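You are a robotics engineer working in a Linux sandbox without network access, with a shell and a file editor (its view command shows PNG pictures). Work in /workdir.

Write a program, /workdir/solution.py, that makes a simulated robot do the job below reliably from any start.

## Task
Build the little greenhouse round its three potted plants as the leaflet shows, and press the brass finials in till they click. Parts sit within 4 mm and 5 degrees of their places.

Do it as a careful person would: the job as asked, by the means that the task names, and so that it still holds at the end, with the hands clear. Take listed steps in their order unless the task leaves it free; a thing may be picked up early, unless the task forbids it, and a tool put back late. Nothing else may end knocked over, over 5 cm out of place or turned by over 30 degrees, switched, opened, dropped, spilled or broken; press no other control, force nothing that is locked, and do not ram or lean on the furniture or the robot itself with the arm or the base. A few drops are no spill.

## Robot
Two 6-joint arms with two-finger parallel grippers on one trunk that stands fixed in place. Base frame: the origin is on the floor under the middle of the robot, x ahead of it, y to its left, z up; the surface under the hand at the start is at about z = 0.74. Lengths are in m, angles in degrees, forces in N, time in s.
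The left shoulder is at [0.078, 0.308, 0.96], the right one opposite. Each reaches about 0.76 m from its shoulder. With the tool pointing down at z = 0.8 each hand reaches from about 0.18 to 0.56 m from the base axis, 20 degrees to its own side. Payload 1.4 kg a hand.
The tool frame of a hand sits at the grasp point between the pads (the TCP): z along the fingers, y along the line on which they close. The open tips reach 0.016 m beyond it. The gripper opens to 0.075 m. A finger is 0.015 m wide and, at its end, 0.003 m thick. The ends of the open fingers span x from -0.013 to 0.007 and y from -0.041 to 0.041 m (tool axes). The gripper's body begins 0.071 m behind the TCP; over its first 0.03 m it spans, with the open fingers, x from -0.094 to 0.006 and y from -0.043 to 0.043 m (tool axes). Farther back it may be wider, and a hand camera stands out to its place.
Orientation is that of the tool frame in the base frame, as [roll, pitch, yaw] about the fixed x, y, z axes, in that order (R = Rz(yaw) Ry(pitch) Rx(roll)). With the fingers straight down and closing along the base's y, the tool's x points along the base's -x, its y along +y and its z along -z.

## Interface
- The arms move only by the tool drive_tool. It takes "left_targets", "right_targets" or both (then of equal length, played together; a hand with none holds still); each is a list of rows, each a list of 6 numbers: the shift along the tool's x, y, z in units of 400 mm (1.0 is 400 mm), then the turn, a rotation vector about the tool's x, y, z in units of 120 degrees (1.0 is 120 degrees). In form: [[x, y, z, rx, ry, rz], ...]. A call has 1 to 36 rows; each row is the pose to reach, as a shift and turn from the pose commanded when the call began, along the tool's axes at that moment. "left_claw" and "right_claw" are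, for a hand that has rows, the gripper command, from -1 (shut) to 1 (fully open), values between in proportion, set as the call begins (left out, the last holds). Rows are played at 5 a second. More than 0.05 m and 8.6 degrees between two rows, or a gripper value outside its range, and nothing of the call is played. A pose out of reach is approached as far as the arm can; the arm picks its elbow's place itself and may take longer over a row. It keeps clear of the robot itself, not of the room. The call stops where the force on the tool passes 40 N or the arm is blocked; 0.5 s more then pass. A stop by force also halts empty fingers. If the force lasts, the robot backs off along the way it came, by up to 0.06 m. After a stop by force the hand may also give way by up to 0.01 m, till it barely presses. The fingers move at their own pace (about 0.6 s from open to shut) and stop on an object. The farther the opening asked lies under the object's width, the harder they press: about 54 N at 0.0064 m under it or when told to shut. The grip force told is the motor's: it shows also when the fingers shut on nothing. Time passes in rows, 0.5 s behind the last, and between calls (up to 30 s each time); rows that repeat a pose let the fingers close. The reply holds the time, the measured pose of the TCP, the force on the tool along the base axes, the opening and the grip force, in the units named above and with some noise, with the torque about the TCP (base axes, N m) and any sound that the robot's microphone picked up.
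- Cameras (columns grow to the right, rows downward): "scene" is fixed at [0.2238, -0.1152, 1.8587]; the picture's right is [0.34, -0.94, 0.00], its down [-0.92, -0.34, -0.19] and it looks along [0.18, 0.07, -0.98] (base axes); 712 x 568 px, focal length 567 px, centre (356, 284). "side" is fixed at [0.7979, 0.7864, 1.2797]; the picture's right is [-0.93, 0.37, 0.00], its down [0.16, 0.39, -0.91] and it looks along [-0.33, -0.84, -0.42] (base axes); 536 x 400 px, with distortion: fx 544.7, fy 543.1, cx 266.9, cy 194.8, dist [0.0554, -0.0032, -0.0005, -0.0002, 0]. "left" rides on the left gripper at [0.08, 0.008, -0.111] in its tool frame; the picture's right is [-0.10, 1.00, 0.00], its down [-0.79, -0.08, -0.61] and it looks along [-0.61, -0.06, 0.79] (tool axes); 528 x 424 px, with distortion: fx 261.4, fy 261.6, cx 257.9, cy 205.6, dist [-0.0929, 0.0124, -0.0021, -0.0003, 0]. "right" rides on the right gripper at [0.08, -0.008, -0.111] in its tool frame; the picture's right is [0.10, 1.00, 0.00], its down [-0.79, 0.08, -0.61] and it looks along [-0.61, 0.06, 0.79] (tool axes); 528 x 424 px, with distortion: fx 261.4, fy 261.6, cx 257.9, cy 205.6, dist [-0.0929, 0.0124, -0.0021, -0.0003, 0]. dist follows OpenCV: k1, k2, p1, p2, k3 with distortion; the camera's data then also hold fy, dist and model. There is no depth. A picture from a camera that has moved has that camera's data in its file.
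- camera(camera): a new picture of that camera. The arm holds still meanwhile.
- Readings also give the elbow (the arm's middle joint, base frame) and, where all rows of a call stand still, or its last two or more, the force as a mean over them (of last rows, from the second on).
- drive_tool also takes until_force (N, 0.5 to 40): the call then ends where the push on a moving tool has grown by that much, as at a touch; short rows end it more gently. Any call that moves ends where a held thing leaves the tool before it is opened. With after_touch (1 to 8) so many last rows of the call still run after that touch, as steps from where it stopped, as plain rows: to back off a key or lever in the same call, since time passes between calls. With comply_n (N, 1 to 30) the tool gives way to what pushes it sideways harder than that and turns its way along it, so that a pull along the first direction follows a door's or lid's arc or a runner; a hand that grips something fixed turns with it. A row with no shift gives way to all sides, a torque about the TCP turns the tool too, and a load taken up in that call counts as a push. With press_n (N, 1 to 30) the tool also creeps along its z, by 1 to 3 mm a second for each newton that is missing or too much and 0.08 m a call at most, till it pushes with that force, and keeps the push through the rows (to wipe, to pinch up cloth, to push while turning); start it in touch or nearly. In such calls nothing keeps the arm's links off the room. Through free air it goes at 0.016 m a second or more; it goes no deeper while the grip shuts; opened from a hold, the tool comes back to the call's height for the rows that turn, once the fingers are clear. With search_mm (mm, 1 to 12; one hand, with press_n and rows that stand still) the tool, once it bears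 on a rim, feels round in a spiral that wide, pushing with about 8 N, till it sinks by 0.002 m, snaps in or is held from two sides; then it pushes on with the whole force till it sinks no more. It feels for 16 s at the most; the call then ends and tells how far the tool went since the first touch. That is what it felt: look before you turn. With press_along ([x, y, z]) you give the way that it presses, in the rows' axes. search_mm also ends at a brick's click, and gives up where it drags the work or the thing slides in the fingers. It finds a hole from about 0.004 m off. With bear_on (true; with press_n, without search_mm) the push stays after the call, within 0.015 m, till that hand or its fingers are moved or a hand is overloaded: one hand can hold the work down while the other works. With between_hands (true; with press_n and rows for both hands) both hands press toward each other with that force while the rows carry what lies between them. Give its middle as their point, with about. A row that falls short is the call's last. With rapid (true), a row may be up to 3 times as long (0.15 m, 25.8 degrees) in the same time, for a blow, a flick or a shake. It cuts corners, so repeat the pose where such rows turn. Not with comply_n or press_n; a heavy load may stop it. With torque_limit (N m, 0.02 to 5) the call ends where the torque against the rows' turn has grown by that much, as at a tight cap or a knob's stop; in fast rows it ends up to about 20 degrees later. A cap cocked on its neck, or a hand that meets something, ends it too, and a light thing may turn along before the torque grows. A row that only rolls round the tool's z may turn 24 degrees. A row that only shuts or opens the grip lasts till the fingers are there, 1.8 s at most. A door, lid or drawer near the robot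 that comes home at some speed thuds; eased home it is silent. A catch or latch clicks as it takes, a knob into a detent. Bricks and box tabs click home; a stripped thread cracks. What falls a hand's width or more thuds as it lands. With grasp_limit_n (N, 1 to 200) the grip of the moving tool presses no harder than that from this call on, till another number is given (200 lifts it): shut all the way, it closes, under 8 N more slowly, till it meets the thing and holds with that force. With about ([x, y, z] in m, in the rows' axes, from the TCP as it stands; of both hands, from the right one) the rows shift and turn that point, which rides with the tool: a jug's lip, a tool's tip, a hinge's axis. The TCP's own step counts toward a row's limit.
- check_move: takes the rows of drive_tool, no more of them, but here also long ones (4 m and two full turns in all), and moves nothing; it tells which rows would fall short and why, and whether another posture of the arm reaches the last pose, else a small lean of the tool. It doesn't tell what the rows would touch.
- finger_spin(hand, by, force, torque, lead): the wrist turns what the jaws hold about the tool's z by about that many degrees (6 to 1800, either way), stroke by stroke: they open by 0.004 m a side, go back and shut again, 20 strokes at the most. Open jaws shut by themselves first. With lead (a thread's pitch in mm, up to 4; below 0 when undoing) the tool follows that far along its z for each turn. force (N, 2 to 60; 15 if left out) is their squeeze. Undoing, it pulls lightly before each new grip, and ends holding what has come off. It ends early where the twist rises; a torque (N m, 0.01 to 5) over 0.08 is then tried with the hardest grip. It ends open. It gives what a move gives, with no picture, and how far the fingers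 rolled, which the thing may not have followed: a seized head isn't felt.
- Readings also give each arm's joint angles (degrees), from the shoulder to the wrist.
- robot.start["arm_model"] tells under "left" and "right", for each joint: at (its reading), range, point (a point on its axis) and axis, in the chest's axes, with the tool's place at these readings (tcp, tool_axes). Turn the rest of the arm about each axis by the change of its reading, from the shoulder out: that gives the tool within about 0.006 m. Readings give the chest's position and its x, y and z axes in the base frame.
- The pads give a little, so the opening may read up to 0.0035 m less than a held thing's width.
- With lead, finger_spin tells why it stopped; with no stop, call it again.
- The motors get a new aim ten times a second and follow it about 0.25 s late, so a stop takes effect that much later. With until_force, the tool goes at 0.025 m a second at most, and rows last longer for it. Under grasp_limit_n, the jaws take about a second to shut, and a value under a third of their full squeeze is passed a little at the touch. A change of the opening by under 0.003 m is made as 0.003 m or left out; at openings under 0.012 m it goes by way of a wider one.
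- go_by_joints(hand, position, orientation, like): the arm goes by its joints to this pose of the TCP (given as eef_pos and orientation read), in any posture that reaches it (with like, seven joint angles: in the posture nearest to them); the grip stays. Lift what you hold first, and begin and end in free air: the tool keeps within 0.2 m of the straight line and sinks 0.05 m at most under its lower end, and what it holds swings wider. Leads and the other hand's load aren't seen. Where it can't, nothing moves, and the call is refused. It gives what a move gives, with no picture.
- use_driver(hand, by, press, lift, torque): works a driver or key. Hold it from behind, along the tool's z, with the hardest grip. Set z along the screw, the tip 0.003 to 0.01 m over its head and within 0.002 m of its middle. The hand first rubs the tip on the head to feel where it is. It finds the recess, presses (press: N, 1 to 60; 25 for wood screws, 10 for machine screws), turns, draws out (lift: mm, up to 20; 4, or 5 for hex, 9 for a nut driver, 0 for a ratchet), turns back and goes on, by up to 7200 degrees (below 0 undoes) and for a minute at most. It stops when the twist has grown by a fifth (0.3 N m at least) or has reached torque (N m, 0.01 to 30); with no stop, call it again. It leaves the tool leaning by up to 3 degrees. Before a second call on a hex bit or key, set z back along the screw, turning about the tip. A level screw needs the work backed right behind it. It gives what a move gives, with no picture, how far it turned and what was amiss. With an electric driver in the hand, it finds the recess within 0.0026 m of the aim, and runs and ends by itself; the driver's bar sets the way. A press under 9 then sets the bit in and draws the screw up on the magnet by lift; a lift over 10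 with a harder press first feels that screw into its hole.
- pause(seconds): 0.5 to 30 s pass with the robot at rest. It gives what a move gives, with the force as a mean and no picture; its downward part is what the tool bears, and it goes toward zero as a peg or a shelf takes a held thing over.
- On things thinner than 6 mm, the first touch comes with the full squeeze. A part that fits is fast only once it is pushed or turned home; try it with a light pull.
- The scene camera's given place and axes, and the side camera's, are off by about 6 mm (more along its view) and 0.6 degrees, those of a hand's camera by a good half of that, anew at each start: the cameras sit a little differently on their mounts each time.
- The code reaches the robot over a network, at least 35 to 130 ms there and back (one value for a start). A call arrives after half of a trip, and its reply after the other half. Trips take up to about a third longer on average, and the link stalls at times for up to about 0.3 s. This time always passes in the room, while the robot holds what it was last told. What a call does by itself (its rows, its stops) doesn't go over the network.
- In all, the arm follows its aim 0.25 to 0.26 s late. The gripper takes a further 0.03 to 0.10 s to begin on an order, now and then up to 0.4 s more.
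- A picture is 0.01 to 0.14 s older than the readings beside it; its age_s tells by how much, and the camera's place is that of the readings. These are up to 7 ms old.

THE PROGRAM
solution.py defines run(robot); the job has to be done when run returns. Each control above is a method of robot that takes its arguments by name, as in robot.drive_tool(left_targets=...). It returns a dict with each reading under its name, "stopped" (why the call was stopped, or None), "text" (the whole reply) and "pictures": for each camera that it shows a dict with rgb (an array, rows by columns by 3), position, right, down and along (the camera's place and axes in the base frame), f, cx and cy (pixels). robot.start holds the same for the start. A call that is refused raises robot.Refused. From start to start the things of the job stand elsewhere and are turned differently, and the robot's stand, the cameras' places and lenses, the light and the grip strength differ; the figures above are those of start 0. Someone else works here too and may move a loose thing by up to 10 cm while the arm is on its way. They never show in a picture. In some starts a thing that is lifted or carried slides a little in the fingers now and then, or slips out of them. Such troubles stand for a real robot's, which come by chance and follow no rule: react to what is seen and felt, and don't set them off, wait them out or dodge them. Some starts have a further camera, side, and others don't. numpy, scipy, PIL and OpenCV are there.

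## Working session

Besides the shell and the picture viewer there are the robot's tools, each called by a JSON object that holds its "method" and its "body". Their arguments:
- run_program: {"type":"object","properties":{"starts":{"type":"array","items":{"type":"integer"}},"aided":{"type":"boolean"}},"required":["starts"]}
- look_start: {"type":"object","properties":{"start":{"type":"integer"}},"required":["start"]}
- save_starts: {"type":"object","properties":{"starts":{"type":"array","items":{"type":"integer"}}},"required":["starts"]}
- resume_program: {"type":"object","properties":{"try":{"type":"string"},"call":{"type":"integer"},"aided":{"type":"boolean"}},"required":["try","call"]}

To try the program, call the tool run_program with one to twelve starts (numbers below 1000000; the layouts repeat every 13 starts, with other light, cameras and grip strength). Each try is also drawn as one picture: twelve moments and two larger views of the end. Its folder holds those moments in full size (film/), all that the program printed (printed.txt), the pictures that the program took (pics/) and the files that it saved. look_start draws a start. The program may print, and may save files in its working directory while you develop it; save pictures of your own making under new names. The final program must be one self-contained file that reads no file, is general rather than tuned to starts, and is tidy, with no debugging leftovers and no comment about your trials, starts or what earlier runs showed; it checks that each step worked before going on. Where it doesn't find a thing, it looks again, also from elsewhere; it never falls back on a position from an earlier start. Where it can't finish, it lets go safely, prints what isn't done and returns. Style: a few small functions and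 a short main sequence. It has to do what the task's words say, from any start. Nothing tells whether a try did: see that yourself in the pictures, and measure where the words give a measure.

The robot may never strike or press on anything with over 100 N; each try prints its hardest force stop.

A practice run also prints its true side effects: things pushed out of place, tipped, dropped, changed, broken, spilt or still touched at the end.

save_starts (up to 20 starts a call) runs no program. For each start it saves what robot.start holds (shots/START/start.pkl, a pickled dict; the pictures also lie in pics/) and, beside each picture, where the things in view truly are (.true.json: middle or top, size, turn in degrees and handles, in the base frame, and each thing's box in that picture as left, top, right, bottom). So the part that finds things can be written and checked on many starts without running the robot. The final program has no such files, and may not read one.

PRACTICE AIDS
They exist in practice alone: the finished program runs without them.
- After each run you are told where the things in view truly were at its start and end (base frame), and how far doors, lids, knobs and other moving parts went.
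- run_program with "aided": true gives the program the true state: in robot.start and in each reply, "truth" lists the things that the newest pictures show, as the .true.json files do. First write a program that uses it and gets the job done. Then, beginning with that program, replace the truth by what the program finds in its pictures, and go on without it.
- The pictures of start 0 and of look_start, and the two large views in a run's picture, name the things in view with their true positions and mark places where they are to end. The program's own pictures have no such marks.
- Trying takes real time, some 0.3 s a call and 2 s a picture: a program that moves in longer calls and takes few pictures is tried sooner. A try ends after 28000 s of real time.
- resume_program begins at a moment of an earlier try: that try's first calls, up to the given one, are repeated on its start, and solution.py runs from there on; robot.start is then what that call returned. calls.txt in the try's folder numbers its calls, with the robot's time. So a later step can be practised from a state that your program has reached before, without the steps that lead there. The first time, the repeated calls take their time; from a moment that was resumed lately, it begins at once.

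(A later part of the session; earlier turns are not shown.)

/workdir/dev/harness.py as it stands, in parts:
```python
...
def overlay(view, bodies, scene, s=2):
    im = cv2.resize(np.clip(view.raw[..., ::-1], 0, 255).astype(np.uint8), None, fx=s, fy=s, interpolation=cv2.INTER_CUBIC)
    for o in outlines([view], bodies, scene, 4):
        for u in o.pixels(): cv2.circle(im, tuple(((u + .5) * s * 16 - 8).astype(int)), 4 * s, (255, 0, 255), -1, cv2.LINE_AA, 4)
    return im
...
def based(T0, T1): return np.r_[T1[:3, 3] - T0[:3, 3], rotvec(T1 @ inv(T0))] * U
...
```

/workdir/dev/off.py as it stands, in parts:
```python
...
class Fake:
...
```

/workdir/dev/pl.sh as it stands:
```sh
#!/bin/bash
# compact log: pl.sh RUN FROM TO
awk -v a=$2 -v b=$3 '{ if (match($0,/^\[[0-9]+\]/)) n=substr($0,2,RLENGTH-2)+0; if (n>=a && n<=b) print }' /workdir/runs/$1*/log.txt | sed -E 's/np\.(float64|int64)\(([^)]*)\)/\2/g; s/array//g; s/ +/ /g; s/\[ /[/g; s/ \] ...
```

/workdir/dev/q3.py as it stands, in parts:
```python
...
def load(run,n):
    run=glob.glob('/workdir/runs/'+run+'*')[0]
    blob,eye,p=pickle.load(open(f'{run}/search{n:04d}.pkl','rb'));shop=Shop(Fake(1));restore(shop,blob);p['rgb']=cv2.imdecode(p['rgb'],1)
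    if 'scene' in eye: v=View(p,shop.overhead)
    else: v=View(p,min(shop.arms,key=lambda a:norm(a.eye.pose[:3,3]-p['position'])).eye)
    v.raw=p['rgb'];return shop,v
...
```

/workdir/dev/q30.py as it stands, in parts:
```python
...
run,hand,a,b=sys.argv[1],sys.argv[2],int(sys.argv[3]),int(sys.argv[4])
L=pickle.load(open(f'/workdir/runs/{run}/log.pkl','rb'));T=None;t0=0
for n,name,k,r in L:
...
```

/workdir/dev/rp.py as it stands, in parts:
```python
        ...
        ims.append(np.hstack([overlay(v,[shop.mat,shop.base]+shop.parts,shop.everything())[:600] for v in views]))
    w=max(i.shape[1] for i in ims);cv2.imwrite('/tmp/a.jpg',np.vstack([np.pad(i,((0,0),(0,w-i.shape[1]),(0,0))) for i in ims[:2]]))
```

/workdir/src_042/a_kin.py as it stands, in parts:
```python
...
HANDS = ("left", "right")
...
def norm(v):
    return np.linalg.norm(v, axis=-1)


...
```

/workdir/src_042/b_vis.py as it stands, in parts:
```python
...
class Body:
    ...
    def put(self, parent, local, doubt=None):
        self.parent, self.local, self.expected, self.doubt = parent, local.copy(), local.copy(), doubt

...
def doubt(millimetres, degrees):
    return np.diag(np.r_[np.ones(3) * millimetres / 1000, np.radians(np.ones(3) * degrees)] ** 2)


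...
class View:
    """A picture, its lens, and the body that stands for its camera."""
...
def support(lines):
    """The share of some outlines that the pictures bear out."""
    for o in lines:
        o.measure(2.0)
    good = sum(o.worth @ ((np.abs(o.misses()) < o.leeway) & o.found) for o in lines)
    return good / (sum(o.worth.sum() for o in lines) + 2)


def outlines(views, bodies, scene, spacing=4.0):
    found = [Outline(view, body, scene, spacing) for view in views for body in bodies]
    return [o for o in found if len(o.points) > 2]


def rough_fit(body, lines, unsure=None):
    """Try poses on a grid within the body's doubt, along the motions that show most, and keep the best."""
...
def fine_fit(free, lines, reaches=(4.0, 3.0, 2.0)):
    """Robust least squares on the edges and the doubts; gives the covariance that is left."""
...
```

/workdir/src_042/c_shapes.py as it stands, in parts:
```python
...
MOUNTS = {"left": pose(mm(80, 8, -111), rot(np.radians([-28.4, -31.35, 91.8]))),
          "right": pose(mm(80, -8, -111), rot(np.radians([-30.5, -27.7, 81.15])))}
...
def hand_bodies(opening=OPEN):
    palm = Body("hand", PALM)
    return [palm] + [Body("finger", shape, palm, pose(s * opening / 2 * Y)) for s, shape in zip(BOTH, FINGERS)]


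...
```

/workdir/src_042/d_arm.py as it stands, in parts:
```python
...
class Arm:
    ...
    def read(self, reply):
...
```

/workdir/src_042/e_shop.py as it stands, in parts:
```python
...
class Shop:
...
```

View /workdir/runs/042_start55/film.png

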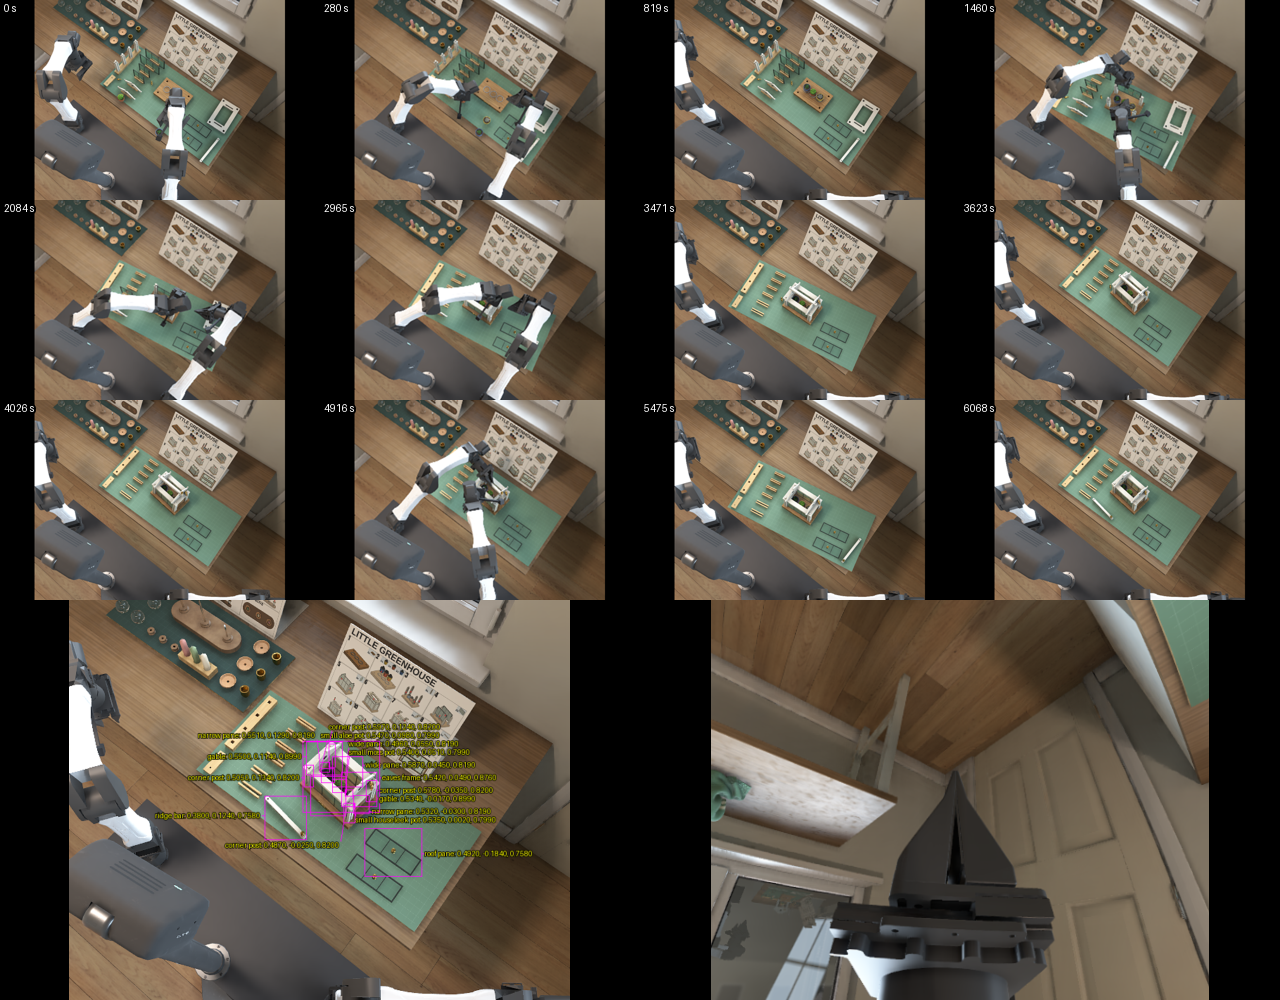

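```bash
cd /workdir; sh dev/pl.sh 042_start55 43 290 | grep -v "settle\|blur\|stroke\|stock\|dip\|sink" | cut -c1-130 | head -70
```

```text
[43] search eye ['finial', 'finial'] [('finial', 0.47, [-111.0, 313.0, 6.0]), ('finial', 0.38, [-4.0, 162.0, 6.0])]
[43] inspect (' ', ([-121.6, 326.1, 5.9]))
[46] look l [5.6 8.3 1.7] finial 0.46 [0 1. -0.4 0 0 0]
[46] inspect (' ', ([-16.7, 150.8, 5.9]))
[49] look l [7.5 7.7 0.7] finial 0.47 [0 -0.3 1.8 2. 0 0]
[49] pick cost 1.5
[49] take ('red', 'left', 'at', ([-210.1, 226.8, -0.2]), 'tilt', 30.0, 'w', 41.0, ([-3.5, 0 , 39.1]))
[52] look l [-2.2 -3.8 0.6] red 0.72 [0 -0.1 0 -0.2 0 0.1]
[54] look l [-1.1 -0.6 -0.2] red 0.63 [0 0 0 -0.1 0 0.3]
[56] look l [-0.5 0.1 0.3] red 0.66 [0 -0.1 0 0 0 0.1]
[58] grip 200 op 40.1 [2.4 0 0.4 -0.4 -0.6 0] q [-10 7. 58. -4. 12. -22.]
[59] set_in_place ('left', 'opening', 40.1, 'tilt', 30.0, 'drop', 0.0)
[65] look l [-1. 2.1 -2.9] r [2.3 -0.3 0.7] red 0.79 [1.7 6.1 -0.2 -1. -0.4 -0.5]
[65] set_down ('left', ([431.4, 30.4, 749.]))
[68] look l [2.4 8.9 -1.3] red 0.77 [-0.7 0.8 1.2 0.7 -1.3 0.1]
[80] pick cost 1.5
[80] take ('red', 'left', 'at', ([-118.7, -2.2, 0]), 'tilt', 30.0, 'w', 41.0, ([0.9, -3.4, 39.1]))
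[83] look l [-1.8 0.9 -1.4] red 0.89 [-6.2 -2.1 0 0.4 -0.5 0]
[85] look l [-1.1 -0.5 0] red 0.82 [0 0.1 0 0.1 0 -0.1]
[87] look l [-0.9 0.7 -0.4] red 0.81 [0 0 0.1 0.1 0.2 0.1]
[89] grip 200 op 40.6 [1.8 -1.4 0.7 -0.3 -0.3 0.1] q [-36. 36. 15. 10 10 -18.]
[90] set_in_place ('left', 'opening', 40.6, 'tilt', 31.0, 'drop', 0.0)
[96] look l [0.4 -0.2 -0.7] r [0.3 -1.2 0.6] red 0.80 [-5.7 -2.2 -0.4 0.1 -1.1 -0.4]
[96] set_down ('left', ([423.7, 73.2, 749.]))
[99] look l [-0.3 6.1 -0.5] red 0.79 [-0.1 -1.1 1.3 1. 0.8 0]
[111] pick cost 1.5
[111] take ('red', 'left', 'at', ([-128.8, 42.5, 0]), 'tilt', 30.0, 'w', 41.0, ([3.4, 0.9, 39.1]))
[114] look l [-2.4 0.7 -0.2] red 0.91 [3.9 -6.4 0 0.5 0.3 -0.2]
[116] look l [-1.4 -0.1 -0.4] red 0.85 [-0.1 0 0 -0.1 0.1 0]
[118] look l [-0.8 0 -0.4] red 0.81 [0 -0.1 0.2 -0.2 0.1 0.4]
[121] grip 200 op 40.6 [1.1 -0.6 0.4 -0.2 -0.3 0] q [-31. 30 26. 4. 5. -10]
[122] set_in_place ('left', 'opening', 40.6, 'tilt', 30.0, 'drop', 0.0)
[128] look l [0 -1. -0.5] r [0.8 -1.3 0.1] red 0.82 [1.6 -5.9 0.1 1.1 0.4 -0.6]
[128] set_down ('left', ([418.2, 151.2, 749.]))
[131] look l [5.7 -0.7 1.9] red 0.75 [0.6 0 0.8 -0.6 0.7 0.2]
[142] pick cost 1.5
[142] take ('red', 'left', 'at', ([-137.3, 120.6, 0]), 'tilt', 30.0, 'w', 41.0, ([3.4, -0.9, 39.1]))
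[145] look l [-0.2 -0.7 -0.3] red 0.90 [-0.3 0 0 0.3 0.3 0.2]
[147] look l [-0.8 -1. -0.2] red 0.87 [-0.1 0.1 0 0.1 0.1 -0.1]
[149] look l [-0.4 -0.4 -0.1] red 0.85 [-0.1 0.1 0.1 0 0.1 -0.1]
[152] grip 200 op 40.6 [0.6 -0.3 0.2 -0.1 -0.1 0] q [-25. 25. 34. 4. 14. -25.]
[153] set_in_place ('left', 'opening', 40.6, 'tilt', 30.0, 'drop', 0.0)
[159] look l [0.2 0.1 -0.2] r [-0.3 -0.3 -0.8] red 0.82 [-0.8 -6.2 -1. 0.8 -0.1 -0.5]
[159] set_down ('left', ([418.4, 122. , 749.]))
[162] look l [-2. 7.7 0.9] red 0.76 [1.1 -0.8 1.6 -0.1 1.4 0.1]
[174] pick cost 1.5
[174] take ('red', 'left', 'at', ([-134.9, 91.7, 0]), 'tilt', 30.0, 'w', 41.0, ([0.9, 3.4, 39.1]))
[177] look l [-2.6 -0.1 -0.3] red 0.89 [4. 0 0 0.1 0.5 0.5]
[179] look l [-1. -0.6 0.1] red 0.88 [0 -0.2 0 -0.2 0 -0.1]
[181] look l [-0.5 0 0] red 0.88 [0 -0.1 0.2 -0.1 -0.1 0.1]
[185] grip 200 op 40.5 [0 -0.3 0 -0.1 0 0] q [-26. 26. 32. 2. 6. -11.]
[186] set_in_place ('left', 'opening', 40.5, 'tilt', 30.0, 'drop', 0.0)
[192] look l [0.1 -0.3 -0.7] r [0 -0.1 0] red 0.83 [6.2 -1.1 0.1 0 0.8 -0.4]
[192] set_down ('left', ([438.8, 58.1, 749.]))
[195] look l [-2.3 6.7 1.6] red 0.68 [0.3 0.7 1.1 -1. 0.1 0]
[208] pick cost 1.5
[208] take ('red', 'left', 'at', ([-114.7, 27.9, 0]), 'tilt', 30.0, 'w', 41.0, ([-3.4, 0.9, 39.1]))
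[211] look l [3.8 -3.8 0.8] red 0.85 [0.4 1.2 0 -0.5 -0.1 0.3]
[213] look l [-0.1 -0.8 -0.2] red 0.76 [0.1 0 0 0 -0.1 0.1]
[215] look l [0.1 0.6 -0.2] red 0.78 [0 0 0 0 -0.1 0.1]
[217] look l [0.1 0.1 0.1] red 0.77 [0.1 0 0.1 0 -0.1 -0.1]
[221] grip 200 op 40.3 [0.4 -1. 0.4 -0.1 -0.2 -0.1] q [-36. 38. 11. 20 24. -47.]
[222] set_in_place ('left', 'opening', 40.3, 'tilt', 31.0, 'drop', 0.0)
[228] look l [-0.5 0.2 -0.1] r [1. -0.2 0.9] red 0.76 [0.1 6. 0.3 -1.7 0 -0.3]
[228] set_down ('left', ([389.6, 28.8, 749.]))
[233] look l [-1.1 4.6 -4.3] red 0.69 [-0.7 0.5 1. -0.1 -1.2 -0.1]
[245] pick cost 1.5
[245] take ('red', 'left', 'at', ([-164.3, -1.8, 0]), 'tilt', 30.0, 'w', 41.0, ([0.9, -3.4, 39.1]))
[248] look l [-0.7 0 -0.9] red 0.88 [-9.6 -1.9 0 0.3 -0.6 0.6]
[251] pick cost 1.5
```

```bash
cd /workdir; sh dev/pl.sh 042_start55 870 1030 | grep -v "stroke\|stock" | cut -c1-150 | head -90
```

```text
[870] look l [0 0.4 0.2] r [-0.1 0.1 0.1] wide 0.73 [-0.4 -0.2 -0.2 -0.1 0.1 0]
[870] DONE wide [-0.3 -0.4 0.5 -0.1 0.1 0.1]
[870] === 9 narrow t=1591 real=1331
[875] pick cost 5.1
[875] take ('narrow', 'left', 'at', ([6.3, 224.8, 0.1]), 'tilt', 52.0, 'w', 3.0, ([0 , 6.3, 92.9]))
[878] look l [-0.7 2.6 -1.] narrow 0.73 [-0.1 -0.1 0 0 -0.1 0.3]
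[880] look l [-0.7 0.5 -0.4] narrow 0.81 [0 0 0 0 0 0.1]
[882] look l [-0.6 0 -0.6] narrow 0.84 [0 0 0 0 0 0.1]
[882] settle True 0 [0.1 -1.7 0.1] [0.1 0 0] n 0.4 bend 89
[884] settle True 1 [-0.2 0.6 -0.3] [-0.2 -0.8 -0.7] n 0.5 bend 91
[885] grip 200 op 2.1 [-2.7 -0.6 0.1 -0.2 0.9 0.1] q [11. 31. 15. 45. -52. 89.]
[886] set_in_place ('left', 'opening', 2.0, 'tilt', 52.0, 'drop', 0.0)
[888] blur [0.9, 1.1, 1.77] 1.0s
[892] look l [0.5 0.4 1.4] r [1.1 1.2 1.6] narrow 0.70 [1.8 -2.3 -5.2 -1.7 -0.1 0.1]
[892] set_in_place ('left', 'opening', 2.0, 'tilt', 50.0, 'drop', 0.0)
[894] blur [0.93, 1.3, 1.76] 1.0s
[896] look l [-0.4 -0.7 0.3] r [0.1 0.1 0] narrow 0.68 [0.3 -0.3 -0.6 0.1 0.1 -0.2]
[897] settle True 1 [0.3 0.3 -0.5] [-0.5 -1. -0.4] n 0.9 bend 33
[899] look l [0.1 -0.6 -0.1] r [0 0 0.1] narrow 0.68 [0.2 -0.2 -0.5 0.1 0.1 -0.1]
[900] dip 12.3 [0.6 -0.9 -11.7] F [-2.3 2.4 -0.7]
[900] sink True 0 [[0.1, 0.7, 0.6], [0.1, 0.7, -1.1]] F [-2.3 2.4 -0.7]
[904] settle True 4 [0 -0.4 2.5] [-0.9 -0.9 0] n 1.0 bend 39
[906] look l [0.9 -2.6 1.2] r [-0.3 -0.1 -0.2] narrow 0.67 [1.2 -0.3 0.6 0 1.2 -1.2]
[908] settle True 2 [0.3 -0.3 -0.2] [0.5 0.6 0.3] n 0.7 bend 39
[910] look l [0.5 -0.7 0.8] r [0 0.2 0.2] narrow 0.83 [1.5 0.1 0.3 0 -0.6 -0.3]
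[915] settle True 5 [0.2 -0.2 1.8] [0.7 0.7 0] n 0.8 bend 39
[916] dip 10.8 [0.4 0.2 -7.1] F [-0.3 1.8 1.6]
[917] dip 5.5 [0.1 -0.2 -0.1] F [-1.8 2.6 1.4]
[918] dip 8.4 [0.2 -0.3 -0.1] F [-1.8 1.6 2.2]
[919] dip 12.3 [1.6 0.7 -0.6] F [-3.9 3.3 3.]
[920] push 2.0 [0.6 -0.1 -0.6 0 -0.2 0.1] F [0.5 -3.4 8.1] op 2.0
[922] push 4.0 [-0.1 0.5 -1.6 0.2 0.1 0] F [-1.9 0.2 5.7] op 2.0
[923] sink False 4 [[-5.4, -3.5, -3.4], [-5.6, -2.4, -1.0]] F [-1.7 0.7 3.3]
[926] look l [0.9 -0.8 -0.3] r [-0.1 0.6 0.4] narrow 0.88 [0.4 1.3 1.5 0.1 -0.4 -0.2]
[927] settle True 1 [-0.5 0.2 -1.1] [0.2 0.2 0] n 0.6 bend 30
[929] look l [0.2 -0.5 -1.3] r [0 0.2 0.1] narrow 0.89 [0 0.3 0.5 0.1 0 0]
[930] dip 12.6 [0.1 -0.3 -13.8] F [0 -0.5 1.8]
[930] sink True 0 [[0.8, 0.0, 1.7], [0.9, -0.4, 1.2]] F [0 -0.5 1.8]
[933] settle True 3 [0.3 -0.3 2.2] [-0.3 -0.6 -0.4] n 0.7 bend 34
[934] dip 9.9 [0 0.1 -7.1] F [-1.2 0.3 0.7]
[935] dip 5.1 [0 -0.2 -4.] F [-1.7 2.7 -0.6]
[935] sink True 0 [[1.0, -1.1, 1.8], [0.8, -0.4, 0.7]] F [-1.7 2.7 -0.6]
[936] grip 15 op 2.5 [0 0 -0.2 0 0 0] q [-48. 49. -42. 57. 43. -52.]
[940] sink True 4 [[0.3, -0.1, 1.4], [0.3, -0.1, 1.3]] F [-2.7 0.5 0.9]
[943] look l [1. -1.3 0.3] r [-0.2 0.4 0.4] narrow 0.81 [0 -1. 0.9 -0.1 0 0]
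[951] push 2.0 [-0.5 0.1 -1.9 0.1 0.2 -0.1] F [-0.2 0.9 3.2] op 2.5
[955] push 2.0 [-0.9 -0.3 -1.3 0.1 0.2 -0.2] F [0.8 -0.6 2.5] op 2.5
[959] push 2.0 [-0.1 0.6 -1.1 0.1 0.1 0] F [0.3 -0.5 3.4] op 2.5
[961] push 4.0 [-1. -0.3 -2.6 0 0.3 -0.1] F [-0.1 0.8 4.1] op 2.5
[965] push 2.0 [0 0.6 -0.8 0.1 0.1 0] F [1.7 -0.6 4.1] op 2.5
[967] push 4.0 [-0.8 -0.4 -2.1 -0.2 0.3 -0.1] F [-0.8 2.6 5.1] op 2.5
[971] push 2.0 [-0.7 -0.1 -1.2 0 0.1 -0.1] F [-1.3 1.4 3.6] op 2.5
[973] push 4.0 [-0.5 0 -1.9 -0.1 0.2 0] F [-0.5 0.1 4.1] op 2.5
[977] push 2.0 [-0.2 0.4 -0.9 0.1 0.1 0] F [-0.6 2.3 3.8] op 2.5
[979] push 4.0 [-0.7 0.1 -2.2 -0.1 0.3 0] F [-0.3 1.8 5.3] op 2.5
[983] push 2.0 [-0.1 0.5 -0.5 0.1 0.1 0] F [-2. 1.8 3.8] op 2.5
[985] push 4.0 [-0.4 0.4 -1.9 0 0.2 0.1] F [-0.2 0.6 4.5] op 2.5
[989] push 2.0 [-0.8 -0.3 -0.6 0 0.1 -0.1] F [-2. 1.2 3.5] op 2.5
[991] push 4.0 [-0.3 0 -1.9 -0.2 0.2 0.1] F [-0.9 1.4 4.3] op 2.5
[992] sink True 49 [[-0.4, 2.3, -0.3], [-0.5, 2.6, -0.2]] F [0.4 -1.4 3.6]
[994] refind base [-2.3 2.2 0 0 0 -2.]
[994] look l [2. 0 0.4] r [-0.2 1.2 1.] narrow 0.63 [-0.2 2.8 0.4 2.5 0 0.1]
[996] grip 200 op 2.0 [0 0 1. 0 0 0] q [-48. 48. -49. 61. 41. -50]
[996] A setback: the narrow does not go in.
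[996] set_in_place ('left', 'opening', 2.0, 'tilt', 53.0, 'drop', 0.009)
[998] blur [1.01, 1.43, 3.88] 1.0s
[1002] look l [0.6 -1.3 0.7] r [-0.7 0.8 2.1] narrow 0.83 [0.2 -2.7 -2.3 -0.4 0.1 -0.1]
[1007] settle True 5 [-0.1 -0.4 -0.4] [-0.5 -0.8 0] n 0.7 bend 40
[1009] look l [0.9 -0.6 -0.2] r [0 -0.1 0.3] narrow 0.86 [0 0.8 0.4 0.1 0 0.4]
[1011] settle True 2 [-0.6 0.1 -1.2] [-0.6 -0.5 -0.1] n 0.7 bend 40
[1012] dip 13.2 [0.2 -0.6 -15.2] F [-1.5 2.1 -1.]
[1012] sink True 0 [[0.5, -0.8, 2.5], [0.5, -0.6, 1.3]] F [-1.5 2.1 -1.]
[1014] settle True 2 [-0.1 -0.5 1.6] [-0.4 -0.4 0.2] n 0.6 bend 47
[1015] dip 10.4 [0.3 -0.3 -8.8] F [-1.8 1.6 0.7]
[1015] sink True 0 [[-0.2, -0.2, -1.4], [-0.1, -0.4, -1.9]] F [-1.8 1.6 0.7]
[1016] grip 15 op 2.5 [0.1 -0.1 -0.1 0 0 0] q [-50 41. -29. 46. 44. -48.]
[1019] push 2.0 [0.4 0.1 -1.1 0 -0.1 0.1] F [-0.6 0.5 3.8] op 2.5
[1021] push 4.0 [0 -0.1 -1.4 -0.2 -0.1 0.2] F [-0.5 -1.8 7.7] op 2.5
[1022] sink False 6 [[-4.9, 3.9, -37.2], [-5.0, 4.5, -35.7]] F [-1.4 0.2 4.]
[1025] look l [0.2 -1. 1.1] r [0.1 -0.1 0.5] narrow 0.81 [0 -0.5 0.1 0 0.2 0.4]
[1027] grip 200 op 2.0 [-1.1 1.3 -0.2 0.5 0.4 0] q [-50 41. -34. 51. 45. -48.]
[1027] A setback: the narrow does not go in.
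[1027] set_in_place ('left', 'opening', 2.0, 'tilt', 53.0, 'drop', 0.009)
[1029] blur [1.25, 1.52, 2.74] 0.9s
```

```bash
cd /workdir; ls runs/042_start55/pics | head -12; head -16 runs/042_start55/calls.txt | cut -c1-120; cat > dev/q37.py <<'E'
"""mount estimates of runs"""
exec(open('/workdir/dev/rp.py').read().split("if __name__=='__main__':\n    run=")[0])
print=_print
for pre in sys.argv[1:]:
  for run in sorted(glob.glob('/workdir/runs/'+pre+'*')):
    f=glob.glob(run+'/step00*.pkl')
    if not f: continue
    d=pickle.load(open(f[0],'rb'))
    print(run[-11:],*[based(MOUNTS[h],a[2]) for h,a in zip(HANDS,d['arms'])])
E
python dev/q37.py 037 038 039 040 041 042
```

```text
000_left.json
000_left.png
000_right.json
000_right.png
000_scene.json
000_scene.png
000_side.json
000_side.png
008_scene.json
008_scene.png
009_scene.json
009_scene.png
1 0.8 s go_by_joints
2 3.8 s drive_tool
3 4.6 s go_by_joints
4 5.4 s go_by_joints
5 9.4 s drive_tool
6 10.3 s go_by_joints
7 10.4 s camera
8 11.3 s camera
9 25.2 s drive_tool
10 26.0 s go_by_joints
11 27.4 s drive_tool
12 27.5 s camera
13 28.9 s drive_tool
14 29.0 s camera
15 29.1 s camera
16 32.6 s drive_tool
037_start16 [ 5.7 -1.2 -0.9 -0.2  0.1 -0. ] [ 4.8 -0.1 -2.2  0.   0.  -0. ]
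037_start20 [-1.8 -2.2  7.8  0.3  0.1 -0.1] [-3.7 -1.1 -1.3 -0.   0.   0.1]
037_start25 [ 4.5  2.1  2.4 -0.   0.1 -0.1] [ 0.1 -2.9  1.8 -0.1  0.1 -0. ]
037_start35 [ 2.1 -1.6 -1.3  0.1 -0.  -0. ] [ 0.7 -1.7 -4.5 -0.2 -0.1  0.1]
038_start21 [-6.7  1.9  1.9  0.1 -0.   0. ] [ 0.1 -0.8  1.9 -0.   0.  -0.1]
038_start23 [-2.7  1.   3.1  0.  -0.  -0.1] [-2.8  0.2  1.4 -0.1 -0.  -0. ]
038_start38 [-3.  -0.4  2.7  0.1 -0.  -0. ] [-2.6  0.6  2.9 -0.1 -0.1  0.2]
038_start41 [-2.2  0.2  2.7 -0.1 -0.  -0.1] [0.2 0.5 9.  0.1 0.  0.1]
039_start52 [-2.4 -0.5  0.8 -0.1 -0.   0.1] [ 0.9  1.3  0.1  0.  -0.   0. ]
039_start53 [ 4.2  1.2 -2.1 -0.   0.   0.1] [ 3.1 -1.4  3.7 -0.2  0.1  0.1]
039_start56 [ 3.4 -1.1  0.2  0.   0.1 -0. ] [-0.8 -0.1  2.3  0.1  0.  -0. ]
039_start57 [-3.6 -3.4 -1.5  0.2 -0.2 -0.1] [ 6.5  1.7 -3.1 -0.1  0.1 -0. ]
040_start54 [ 2.6 -1.4  5.7  0.2  0.1 -0.1] [ 0.1  2.5 -1.5 -0.1  0.  -0.1]
040_start58 [-0.9  0.7 -4.4  0.2 -0.  -0.2] [ 0.7 -0.3  1.9 -0.2 -0.  -0. ]
040_start63 [-3.8  0.5  6.  -0.1 -0.1 -0.1] [-1.6 -1.1  6.8 -0.  -0.   0.1]
040_start69 [-2.6  0.4 -0.1  0.2 -0.   0.1] [-4.9  0.4  3.  -0.1 -0.  -0.1]
041_start59 [ 0.9 -0.3 -0.4  0.   0.   0.1] [-3.7 -1.3  5.4 -0.1  0.   0. ]
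041_start60 [-2.3  0.5  1.1  0.2 -0.1 -0.1] [ 3.5  0.7 -1.  -0.1  0.1 -0. ]
041_start62 [ 0.5 -0.9 -1.4  0.  -0.  -0. ] [ 0.2  0.8  1.4 -0.1 -0.  -0.2]
041_start64 [ 1.2  0.4  1.  -0.1 -0.   0.1] [-0.9  0.6  3.7 -0.1 -0.1 -0.1]
042_start55 [ 0.1  0.1  0.3  0.   0.  -0. ] [ 6.7 -0.7 -2.   0.1  0.  -0.2]
042_start61 [ 0.3  3.3  1.7  0.2  0.2 -0.2] [-3.1  3.3  2.5 -0.1 -0.1 -0.1]
042_start65 [-1.3 -0.7  0.8 -0.1 -0.1 -0. ] [-4.1  2.3 -0.6 -0.  -0.  -0. ]
042_start75 [-2.1  0.6  1.2 -0.  -0.1  0. ] [-3.8  1.8  4.3  0.1 -0.1 -0.1]
```

```bash
cd /workdir; cat src/d_arm.py
```

```text
# ---------------------------------------------------------------- an arm: where it truly is, and moving it against its friction

class Errors:
    """A Kalman filter for how an arm differs from its readings: where it stands, and several terms for each joint."""

    # Degrees for: offset, play, a remainder that holds only nearby, sag, and waves along the joint's range.
    SPREAD = np.radians([2.0, 0.07, 0.25, 0.5, 0.4, 0.4, 0.15, 0.15])
    PLAY, NEARBY = 1, 2

    def __init__(self, hand):
        self.hand = hand
        self.mean = np.zeros(6 + 6 * len(self.SPREAD))
        self.joints = self.mean[6:].reshape(6, -1)
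        self.joints[:, self.PLAY] = np.radians(-0.14)
        self.cov = np.diag(np.r_[mm(8, 8, 3), np.radians([0.1, 0.1, 0.6]), np.tile(self.SPREAD, 6)] ** 2)

    @property
    def stand(self):
        return nudge(self.mean[:6])

    def terms(self, q, strain=0.0):
        one = np.ones_like(q)
        lever = jacobian(self.hand, q)[..., 2, :] / 0.5
        return np.stack([one, one * strain, one, lever, np.sin(q), np.cos(q), np.sin(3 * q), np.cos(3 * q)], -1)

    def offset(self, q, strain=0.0):
        return (self.terms(q, strain) * self.joints).sum(-1)

    def travel(self, change):
        """The nearby remainder fades as the joints move on."""
        keep = np.exp(-norm(change) / np.radians(40)) * 0.99
        nearby = np.arange(6 + self.NEARBY, len(self.mean), len(self.SPREAD))
        self.mean[nearby] *= keep
        self.cov[nearby] *= keep
        self.cov[:, nearby] *= keep
        self.cov[nearby, nearby] += (1 - keep ** 2) * self.SPREAD[self.NEARBY] ** 2

    def slopes(self, q, strain):
        """The tool's shift and turn, in its own axes, for each unknown."""
        T = fk(self.hand, q)
        stand = np.block([[np.eye(3), np.cross(np.eye(3), T[:3, 3]).T], [np.zeros((3, 3)), np.eye(3)]])
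        joints = (jacobian(self.hand, q)[..., None] * self.terms(q, strain)).reshape(6, -1)
        return np.kron(np.eye(2), T[:3, :3].T) @ np.c_[stand, joints]

    def learn(self, slopes, before, after, twist):
        """Take in what a look has shown. After a surprise some doubt stays, so that the next look can undo it."""
        gain = self.cov @ slopes.T @ np.linalg.inv(before)
        change, surprise = gain @ twist, twist @ np.linalg.solve(before, twist)
        self.mean += change
        self.cov += (1 - 12 / max(surprise, 12)) * np.outer(change, change) - gain @ (before - after) @ gain.T


def worst(miss):
    """The largest of the misses sideways, in height and in turn."""
    return max(norm(miss[:-1, :2].ravel()), norm(miss[:-1, 2]), norm(miss[-1]))


class Arm:
    """Joint angles here are those of the links, as well as they are known; aims are what the motors are told."""

    STIFFNESS = np.array([80, 80, 80, 10, 10, 10.0])

    def __init__(self, shop, hand):
        self.shop, self.hand, self.errors = shop, hand, Errors(hand)
        self.body, *self.fingers = hand_bodies()
        self.links = {k: Body("link", shape) for k, shape in LINKS.items()}
        self.bodies = [self.body] + self.fingers + list(self.links.values())
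        self.eye = Body("eye", None, self.body, MOUNTS[hand])
        self.lag = np.radians([[0.5, 1.4, 1.1, 1.0, 0.75, 0.7]] * 2)
        self.strain = np.zeros(6)
        self.held = self.reading = self.aim = None
        self.shunned = []

    def read(self, reply):
        q = np.radians(np.delete(reply[self.hand + "_joint angles"], 2) - JOINT_ZERO) * JOINT_SIGNS[self.hand]
        J = jacobian(self.hand, q)[:3]
        q = q + J.T @ np.linalg.solve(J @ J.T + 0.012 * np.eye(3), reply[self.hand + "_eef_pos"] - fk(self.hand, q)[:3, 3])
        if self.reading is None:
            self.reading = self.aim = q
        self.errors.travel(q - self.reading)
        self.strain = np.clip(self.strain + (q - self.reading) / np.radians(0.13), -1, 1)
        self.reading, self.opening = q, reply[self.hand + "_opening"]
        self.force = np.array(reply[self.hand + "_force"])
        self.update()

    def update(self):
        self.q = self.reading + self.errors.offset(self.reading, self.strain)
        self.show(self.q)

    def show(self, q):
        """Put the arm's bodies at these joint angles."""
        frames = self.frames(q)
        self.body.put(None, frames[-1])
        for k, link in self.links.items():
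            link.put(None, frames[k])
        for s, finger in zip(BOTH, self.fingers):
            finger.put(self.body, pose(s * self.opening / 2 * Y))

    def frames(self, q):
        stand = self.errors.stand
        return [stand @ T for T in chain(self.hand, q)]

    def ik(self, T):
        return ik(self.hand, inv(self.errors.stand) @ T)

    def room(self, q):
        return np.minimum(room(q - self.errors.joints[:, 0]), np.degrees(q[..., 2] - LOW[2]) + 2)

    def balls(self, q, opening):
        """Balls that fill the hand and the links, and how far the hand keeps from its own arm and from where the robot
        would stop it for the sake of its trunk."""
        frames = self.frames(q)
        hand = hand_balls(frames[-1], opening)
        links = np.concatenate([carried(frames[k], balls) for k, balls in LINK_BALLS.items()], -2)
        own = (norm(links[..., :3] - hand[..., -1:, :3]) - links[..., 3] - hand[..., -1:, 3]).min(-1)
        close = frames[-1][..., 0, 3] < 0.38
        if close.any():
            as_read = hand_balls(fk(self.hand, self.motors(q[close])), np.broadcast_to(opening, close.shape)[close])
            own[close] = np.minimum(own[close], clearance(as_read, [self.shop.trunk], 0.05) - 0.014)
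        return np.concatenate([hand, links[..., 1:, :]], -2), own

    def qualms(self, T):
        """A cost for tool poses near those at which something has gone wrong."""
        return sum(1.5 * np.exp(-(norm(T[:, :3, 3] - bad[:3, 3]) / 0.06) ** 2 - norm(rotvec(inv(bad) @ T) / 0.5) ** 2) for bad in self.shunned)

    def hop(self, aim):
        """Give the motors an aim close by. Going by joints stirs the other joints less than a row does. False if refused."""
        T = fk(self.hand, aim)
        angles = Rotation.from_matrix(T[:3, :3]).as_euler("xyz", degrees=True)
        like = np.insert(np.degrees(aim) * JOINT_SIGNS[self.hand] + JOINT_ZERO, 2, 0)
        try:
            self.shop.call("go_by_joints", hand=self.hand, position=T[:3, 3].tolist(), orientation=angles.tolist(), like=like.tolist())
        except Trouble:
            return False
        self.aim = aim
        self.shop.check_holds()
        return True

    def sync(self):
        """Make the aim known by sending the arm to where it is."""
        self.hop(self.reading)

    def play(self, aims, opening=None, **options):
        """Send the motors through these aims, a row each. False if the robot stopped on the way."""
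        rows, last = [], self.aim
        for aim in np.clip(aims, LOW, HIGH):
            T = fk(self.hand, np.linspace(last, aim, 5))
            steps = 4 * twist_of(inv(T[:-1]) @ T[1:])
            count = int(max(norm(steps[:, :3]).max() / 0.046, norm(steps[:, 3:]).max() / np.radians(7.9))) + 1
            rows += list(np.linspace(last, aim, count + 1)[1:])
            last = aim
        if opening is not None:
            options[self.hand + "_claw"] = float(np.clip(2 * opening / OPEN - 1, -1, 1))
        for some in np.array_split(np.array(rows), (len(rows) + 35) // 36):
            twists = twist_of(inv(fk(self.hand, self.aim)) @ fk(self.hand, some)) / np.repeat([0.4, np.radians(120)], 3)
            stopped = self.shop.call("drive_tool", **{self.hand + "_targets": twists.tolist()}, **options)["stopped"]
            self.aim = self.reading if stopped else some[-1]
            if stopped:
                self.sync()
            self.shop.check_holds()
            if stopped:
                return False
        return True

    def motors(self, q):
        return q - self.errors.offset(q - self.errors.joints[:, 0])

    def slack(self):
        return self.aim - self.motors(self.q)

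    def lead(self, lean):
        """How far the aims must be ahead for the joints to move up (lean 1), move down (-1), or rest with the least strain (0)."""
        return (self.lag[0] * (lean + 1) + self.lag[1] * (lean - 1)) / 2

    def aims_for(self, path):
        """Aims that lead each joint by its lag in the way it is going."""
        lean, leans = np.zeros(6), []
        for step in np.diff(np.vstack([self.q, path]), axis=0):
            lean = np.clip(lean + step / np.radians(0.03), -1, 1)
            leans.append(lean)
        return self.motors(path) + self.lead(np.array(leans)), lean

    def follow(self, path, opening=None, free=True, torques=0.0):
        """Go along joint angles. In free air, learn from the end of the move how far each joint lags."""
        aims, lean = self.aims_for(np.vstack([path, path[-1]]))
        done = self.play(aims + torques / self.STIFFNESS, opening)
        if done and free:
            for lag, s in zip(self.lag, (1, -1)):
                lag += 0.6 * (lean == s) * np.clip(s * self.slack() - lag, -0.01, 0.01)
            self.lag = np.clip(self.lag, np.radians(0.1), np.radians(3.5))
        return done

    def travel(self, corners, opening=None):
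        """Make a long move. The robot may fall a little short of its rows on the way, so the aim is made known anew."""
        path = self.paced(corners)
        for some in np.array_split(path, (len(path) + 31) // 32):
            done = self.follow(some, opening) and np.abs(self.q - some[-1]).max() < np.radians(12)
            self.sync()
            if not done:
                break
        return done

    def paced(self, corners, pace=0.04):
        """Rows along straight joint moves through the corners, slower at each of them."""
        rows = []
        for start, end in zip(corners, corners[1:]):
            T = fk(self.hand, np.linspace(start, end, 12))
            steps = twist_of(inv(T[:-1]) @ T[1:])
            way = max(norm(steps[:, :3]).sum(), 0.32 * norm(steps[:, 3:]).sum(), 0.25 * np.abs(end - start).max(), 1e-6)
            done = 0.0
            while done < way:
                done += min(pace, 0.012 + 0.8 * done, 0.008 + 0.5 * (way - done))
                rows.append(start + min(done / way, 1) * (end - start))
        return np.array(rows)

    def straight(self, T, pace):
        """Joint angles along a straight move of the tool."""
        start = self.body.pose
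        twist = twist_of(inv(start) @ T)
        count = int(max(norm(twist[:3]), 0.3 * norm(twist[3:])) / pace) + 1
        return self.ik(start @ nudge(np.linspace(0, 1, count + 1)[1:, None] * twist))

    def line(self, T, pace=0.01, free=True, torques=0.0):
        path = self.straight(T, pace)
        if np.abs(np.diff(np.vstack([self.q, path]), axis=0)).max() > np.radians(30):
            raise Trouble(f"the {self.hand} arm can't go straight there")
        return self.follow(path, None, free, torques)

    def grip(self, opening, force=200):
        return self.play([self.aim] * (2 if force > 60 else 6), opening, grasp_limit_n=force)

    def relax(self):
        """Ease the joints till their friction alone holds them, so that nothing springs when the fingers let go."""
        eased = self.motors(self.q) + np.clip(self.slack(), 0.7 * self.lead(-1), 0.7 * self.lead(1))
        if np.abs(eased - self.aim).max() > np.radians(0.2) and not self.hop(eased):
            self.play([eased])

    def ghost(self, T):
        """Bodies that stand for the arm with its tool at another pose."""
        self.show(self.ik(T))
        bodies = [Body(b.name, b.shape, None, b.pose) for b in self.bodies]
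        self.show(self.q)
        return bodies

    def misses(self, T, points):
        """How far points of the tool frame have to go yet for the tool to be at a pose."""
        return apply(T, points) - apply(self.body.pose, points)

    def over(self, T, height):
        """The tool pose from which the shoulder alone lowers the tool to a pose."""
        q = self.ik(T)
        return self.frames(q + height / jacobian(self.hand, q)[2, 1] * np.eye(6)[1])[-1]

    def dip(self, depth):
        """Lower the tool by the shoulder alone: the other joints stay stuck, so the tool keeps its line."""
        steps = np.linspace(0, depth, int(abs(depth) / 0.003) + 2)[1:, None]
        return self.follow(self.q - steps / jacobian(self.hand, self.q)[2, 1] * np.eye(6)[1], free=False)

    def amiss(self, T, points, within):
        """How far the tool is off a pose, and how each joint changes that, in units of what is allowed sideways, in height
        and in turn. Sideways counts what a dip would leave."""
        here, J = self.body.pose, jacobian(self.hand, self.q)
        moves = J[:3].T + np.cross(J[3:].T, (apply(here, points) - here[:3, 3])[:, None])
        down = moves[:, 1].mean(0)
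        W = (np.eye(3) - np.outer(Z, down * (1, 1, 0) / down[2])) / np.array([within[0], within[0], within[1]]) / np.sqrt(len(points))
        return (np.vstack([self.misses(T, points) @ W, rotvec(T @ inv(here)) / within[2]]),
                np.concatenate([(moves @ W).transpose(0, 2, 1), J[None, 3:] / within[2]]))

    def settle(self, T, points, within, tries=14):
        """Bring the tool to a pose. Every joint that is moved sticks and slips a little, so each try moves only those
        that are needed. If the tool is held up, that is not put down to the joints."""
        lag = self.lag.copy()
        for _ in range(tries):
            miss, A = self.amiss(T, points, within)
            if worst(miss) < 1:
                return True
            scatter = np.radians([0.06, 0.15, 0.1, 0.12, 0.16, 0.22] + np.array([0, 0.12, 0.3, 0.12, 0, 0]) / np.cos(min(self.q[2] - 0.24, 0)))
            options = []
            for used in itertools.product((0, 1), repeat=6):
                B = (A * used).reshape(-1, 6)
                step = np.linalg.solve(B.T @ B + 100 * np.eye(6), B.T @ miss.ravel())
                left = miss - A @ step
                options.append((np.sum(left ** 2) + np.sum((B * scatter) ** 2) + 1e3 * max(worst(left) - 0.8, 0), list(step)))
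            if not self.follow(self.q + np.array(min(options)[1])[None]):
                break
        self.lag = lag
        return False

    def torques(self, forces, points):
        """What the joints bear when points of the tool frame exert these forces."""
        lever = apply(self.body.pose, points).mean(0) - self.body.pose[:3, 3]
        return np.concatenate([forces, np.cross(lever, forces)], -1) @ jacobian(self.hand, self.q)

    def push(self, force, points, sway=0.0):
        """Bear down on points of the tool frame by the give of the joints, swaying once round by a share of the force."""
        ring = turn(Z, np.arange(0, 450, 45)) @ X * sway * force
        torques = self.torques(np.vstack([np.outer([0.3, 0.6, 1], -force * Z), ring[:len(ring) * bool(sway)] - force * Z, -force * Z]), points)
        return self.play(self.motors(self.q) + torques / self.STIFFNESS + self.lead(np.clip(torques / 0.15, -1, 1)))
```

```bash
cd /workdir; ls runs/042_start55/pics | sed -n 13,30p | tr '\n' ' '; cat runs/042_start55/pics/013_left.json | tr -d ' \n' | cut -c1-500; cat > dev/q38.py <<'E'
"""replay of fit_mount"""
exec(open('/workdir/dev/rp.py').read().split("if __name__=='__main__':\n    run=")[0])
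print=_print
shop=Shop(Fake(1))
def shots_of(run,hand):
    log=pickle.load(open(run+'/log.pkl','rb'))
    fs=[f for f in sorted(glob.glob(f'{run}/pics/0[0-4]?_{hand}.png')) if '/000_' not in f][:2];out=[]
    for f in fs:
        n=int(os.path.basename(f)[:3])-1;j=json.load(open(f[:-3]+'json'));op=[l for l in log if l[0]<n][-1][3][hand+'_opening']
        out.append((dict(j,rgb=cv2.imread(f)[...,::-1]),op))
    return out
def old(arm,shots):
    arm.eye.put(arm.body, MOUNTS[arm.hand], doubt(2.5, 0.25))
    for reaches in ((7.0, 4.0), (3.0, 2.0)):
        fine_fit([arm.eye], L(shots), reaches)
def new(arm,shots):
    arm.eye.put(arm.body, MOUNTS[arm.hand], doubt((2.5,2.5,4.5), 0.25))
    rough_fit(arm.eye,L(shots),doubt((3.5,3.5,5),0.1))
    for reaches in ((4.0, 3.0), (3.0, 2.0)):
        fine_fit([arm.eye], L(shots), reaches)
L=lambda shots:[o for view, hand in shots for o in outlines([view], hand[1:], hand)]
ims=[]
for pre in sys.argv[1:]:
  for run in sorted(glob.glob('/workdir/runs/'+pre+'*')):
    out=[]
    for arm in shop.arms:
        shots=[]
        for p,op in shots_of(run,arm.hand):
            v=View(p,arm.eye);v.raw=p['rgb'];h=hand_bodies(op);h[0].put(None,arm.body.pose);shots.append((v,h))
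        r=[]
        for f in (old,new):
            f(arm,shots);r.append((based(MOUNTS[arm.hand],arm.eye.local)[:3],support(L(shots))))
            if arm.hand=='left': ims.append(np.hstack([overlay(v,h[1:],h,2)[100:600,100:900] for v,h in shots]))
        out.append(f'{r[0][1]:.2f}>{r[1][1]:.2f} {r[1][0]} d{norm(r[1][0]-r[0][0]):.1f}')
    print(run[-11:],*out)
cv2.imwrite('/tmp/a.jpg',np.vstack(ims[:2]))
E
python dev/q38.py 042_start55 037 038 039 040 041 042_start6 042_start7
```

```text
014_left.json 014_left.png 016_left.json 016_left.png 017_left.json 017_left.png 021_left.json 021_left.png 024_left.json 024_left.png 033_right.json 033_right.png 035_right.json 035_right.png 036_right.json 036_right.png 040_right.json 040_right.png 042_start55 0.05>0.83 [ 0.1 -6.2 -2. ] d7.3 0.07>0.25 [ 1.7 -8.4  3.6] d9.8
037_start16 0.82>0.82 [ 5.8 -1.1 -1.3] d0.4 0.06>0.28 [-2.1 -3.9  1.2] d4.7
037_start20 0.83>0.80 [-2.1 -2.3  8.4] d0.8 0.13>0.32 [ -5.  -10.3   1. ] d11.1
037_start25 0.78>0.78 [4.5 2.1 2.5] d0.2 0.10>0.25 [0.6 6.3 0.7] d6.3
037_start35 0.79>0.79 [ 2.1 -1.6 -1.2] d0.1 0.11>0.29 [-2.3  7.9  0.1] d8.9
038_start21 0.86>0.85 [-6.8  1.9  2.3] d0.3 0.05>0.23 [1.3 6.3 3.1] d7.7
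038_start23 0.80>0.80 [-2.7  1.   3.3] d0.2 0.07>0.30 [-2.2  9.8  0.7] d10.0
038_start38 0.70>0.68 [-3.3 -0.5  3.4] d1.0 0.06>0.25 [-1.5 10.2  1.3] d10.5
038_start41 0.79>0.80 [-2.3  0.2  3.1] d0.5 0.07>0.25 [ 1.2 -8.6  5. ] d9.3
039_start52 0.79>0.77 [-2.8 -0.5  1.9] d1.1 0.08>0.29 [-0.6 -7.9  1.7] d8.0
039_start53 0.79>0.78 [ 4.8  1.3 -3.4] d1.3 0.02>0.22 [3.9 8.1 2.8] d9.1
039_start56 0.13>0.64 [-0.9 -5.4 -0.3] d6.5 0.03>0.30 [-0.   9.5  0.9] d9.4
039_start57 0.83>0.84 [-4.1 -3.6 -1.1] d0.6 0.15>0.23 [ 1.7 -6.2  2. ] d8.1
040_start54 0.73>0.73 [ 2.4 -1.4  6.1] d0.5 0.13>0.32 [-1.  -7.1  0.8] d7.8
040_start58 0.81>0.82 [-0.9  0.7 -4.4] d0.1 0.13>0.28 [0.6 9.4 1.8] d10.0
040_start63 0.76>0.74 [-4.   0.4  6.4] d0.6 0.08>0.25 [1.3 8.5 2.1] d8.7
040_start69 0.83>0.83 [-2.6  0.4  0. ] d0.1 0.03>0.28 [-3.4 10.3  0.9] d10.9
041_start59 0.74>0.75 [ 1.3 -0.3 -1.5] d1.2 0.05>0.31 [-0.6  8.4  0.6] d8.6
041_start60 0.70>0.70 [-2.3  0.5  1.2] d0.3 0.12>0.22 [ 1.2 10.3  1.6] d10.6
041_start62 0.15>0.66 [ 4.7 -4.2  0.1] d5.5 0.08>0.26 [-0.6 -7.9  2. ] d8.7
041_start64 0.77>0.77 [1.2 0.4 0.9] d0.1 0.04>0.26 [-0.4 -9.1  2.8] d9.4
042_start61 0.78>0.79 [0.2 3.4 1.9] d0.0 0.11>0.28 [-2.2 -6.1  1.1] d6.7
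042_start65 0.75>0.75 [-1.3 -0.7  0.8] d0.1 0.07>0.22 [-3.8 -7.9  0.2] d8.7
042_start75 0.72>0.72 [-2.1  0.6  1.2] d0.1 0.11>0.30 [-2.9 -7.8  2. ] d8.4cat: runs/042_start55/pics/013_left.json: No such file or directory
```

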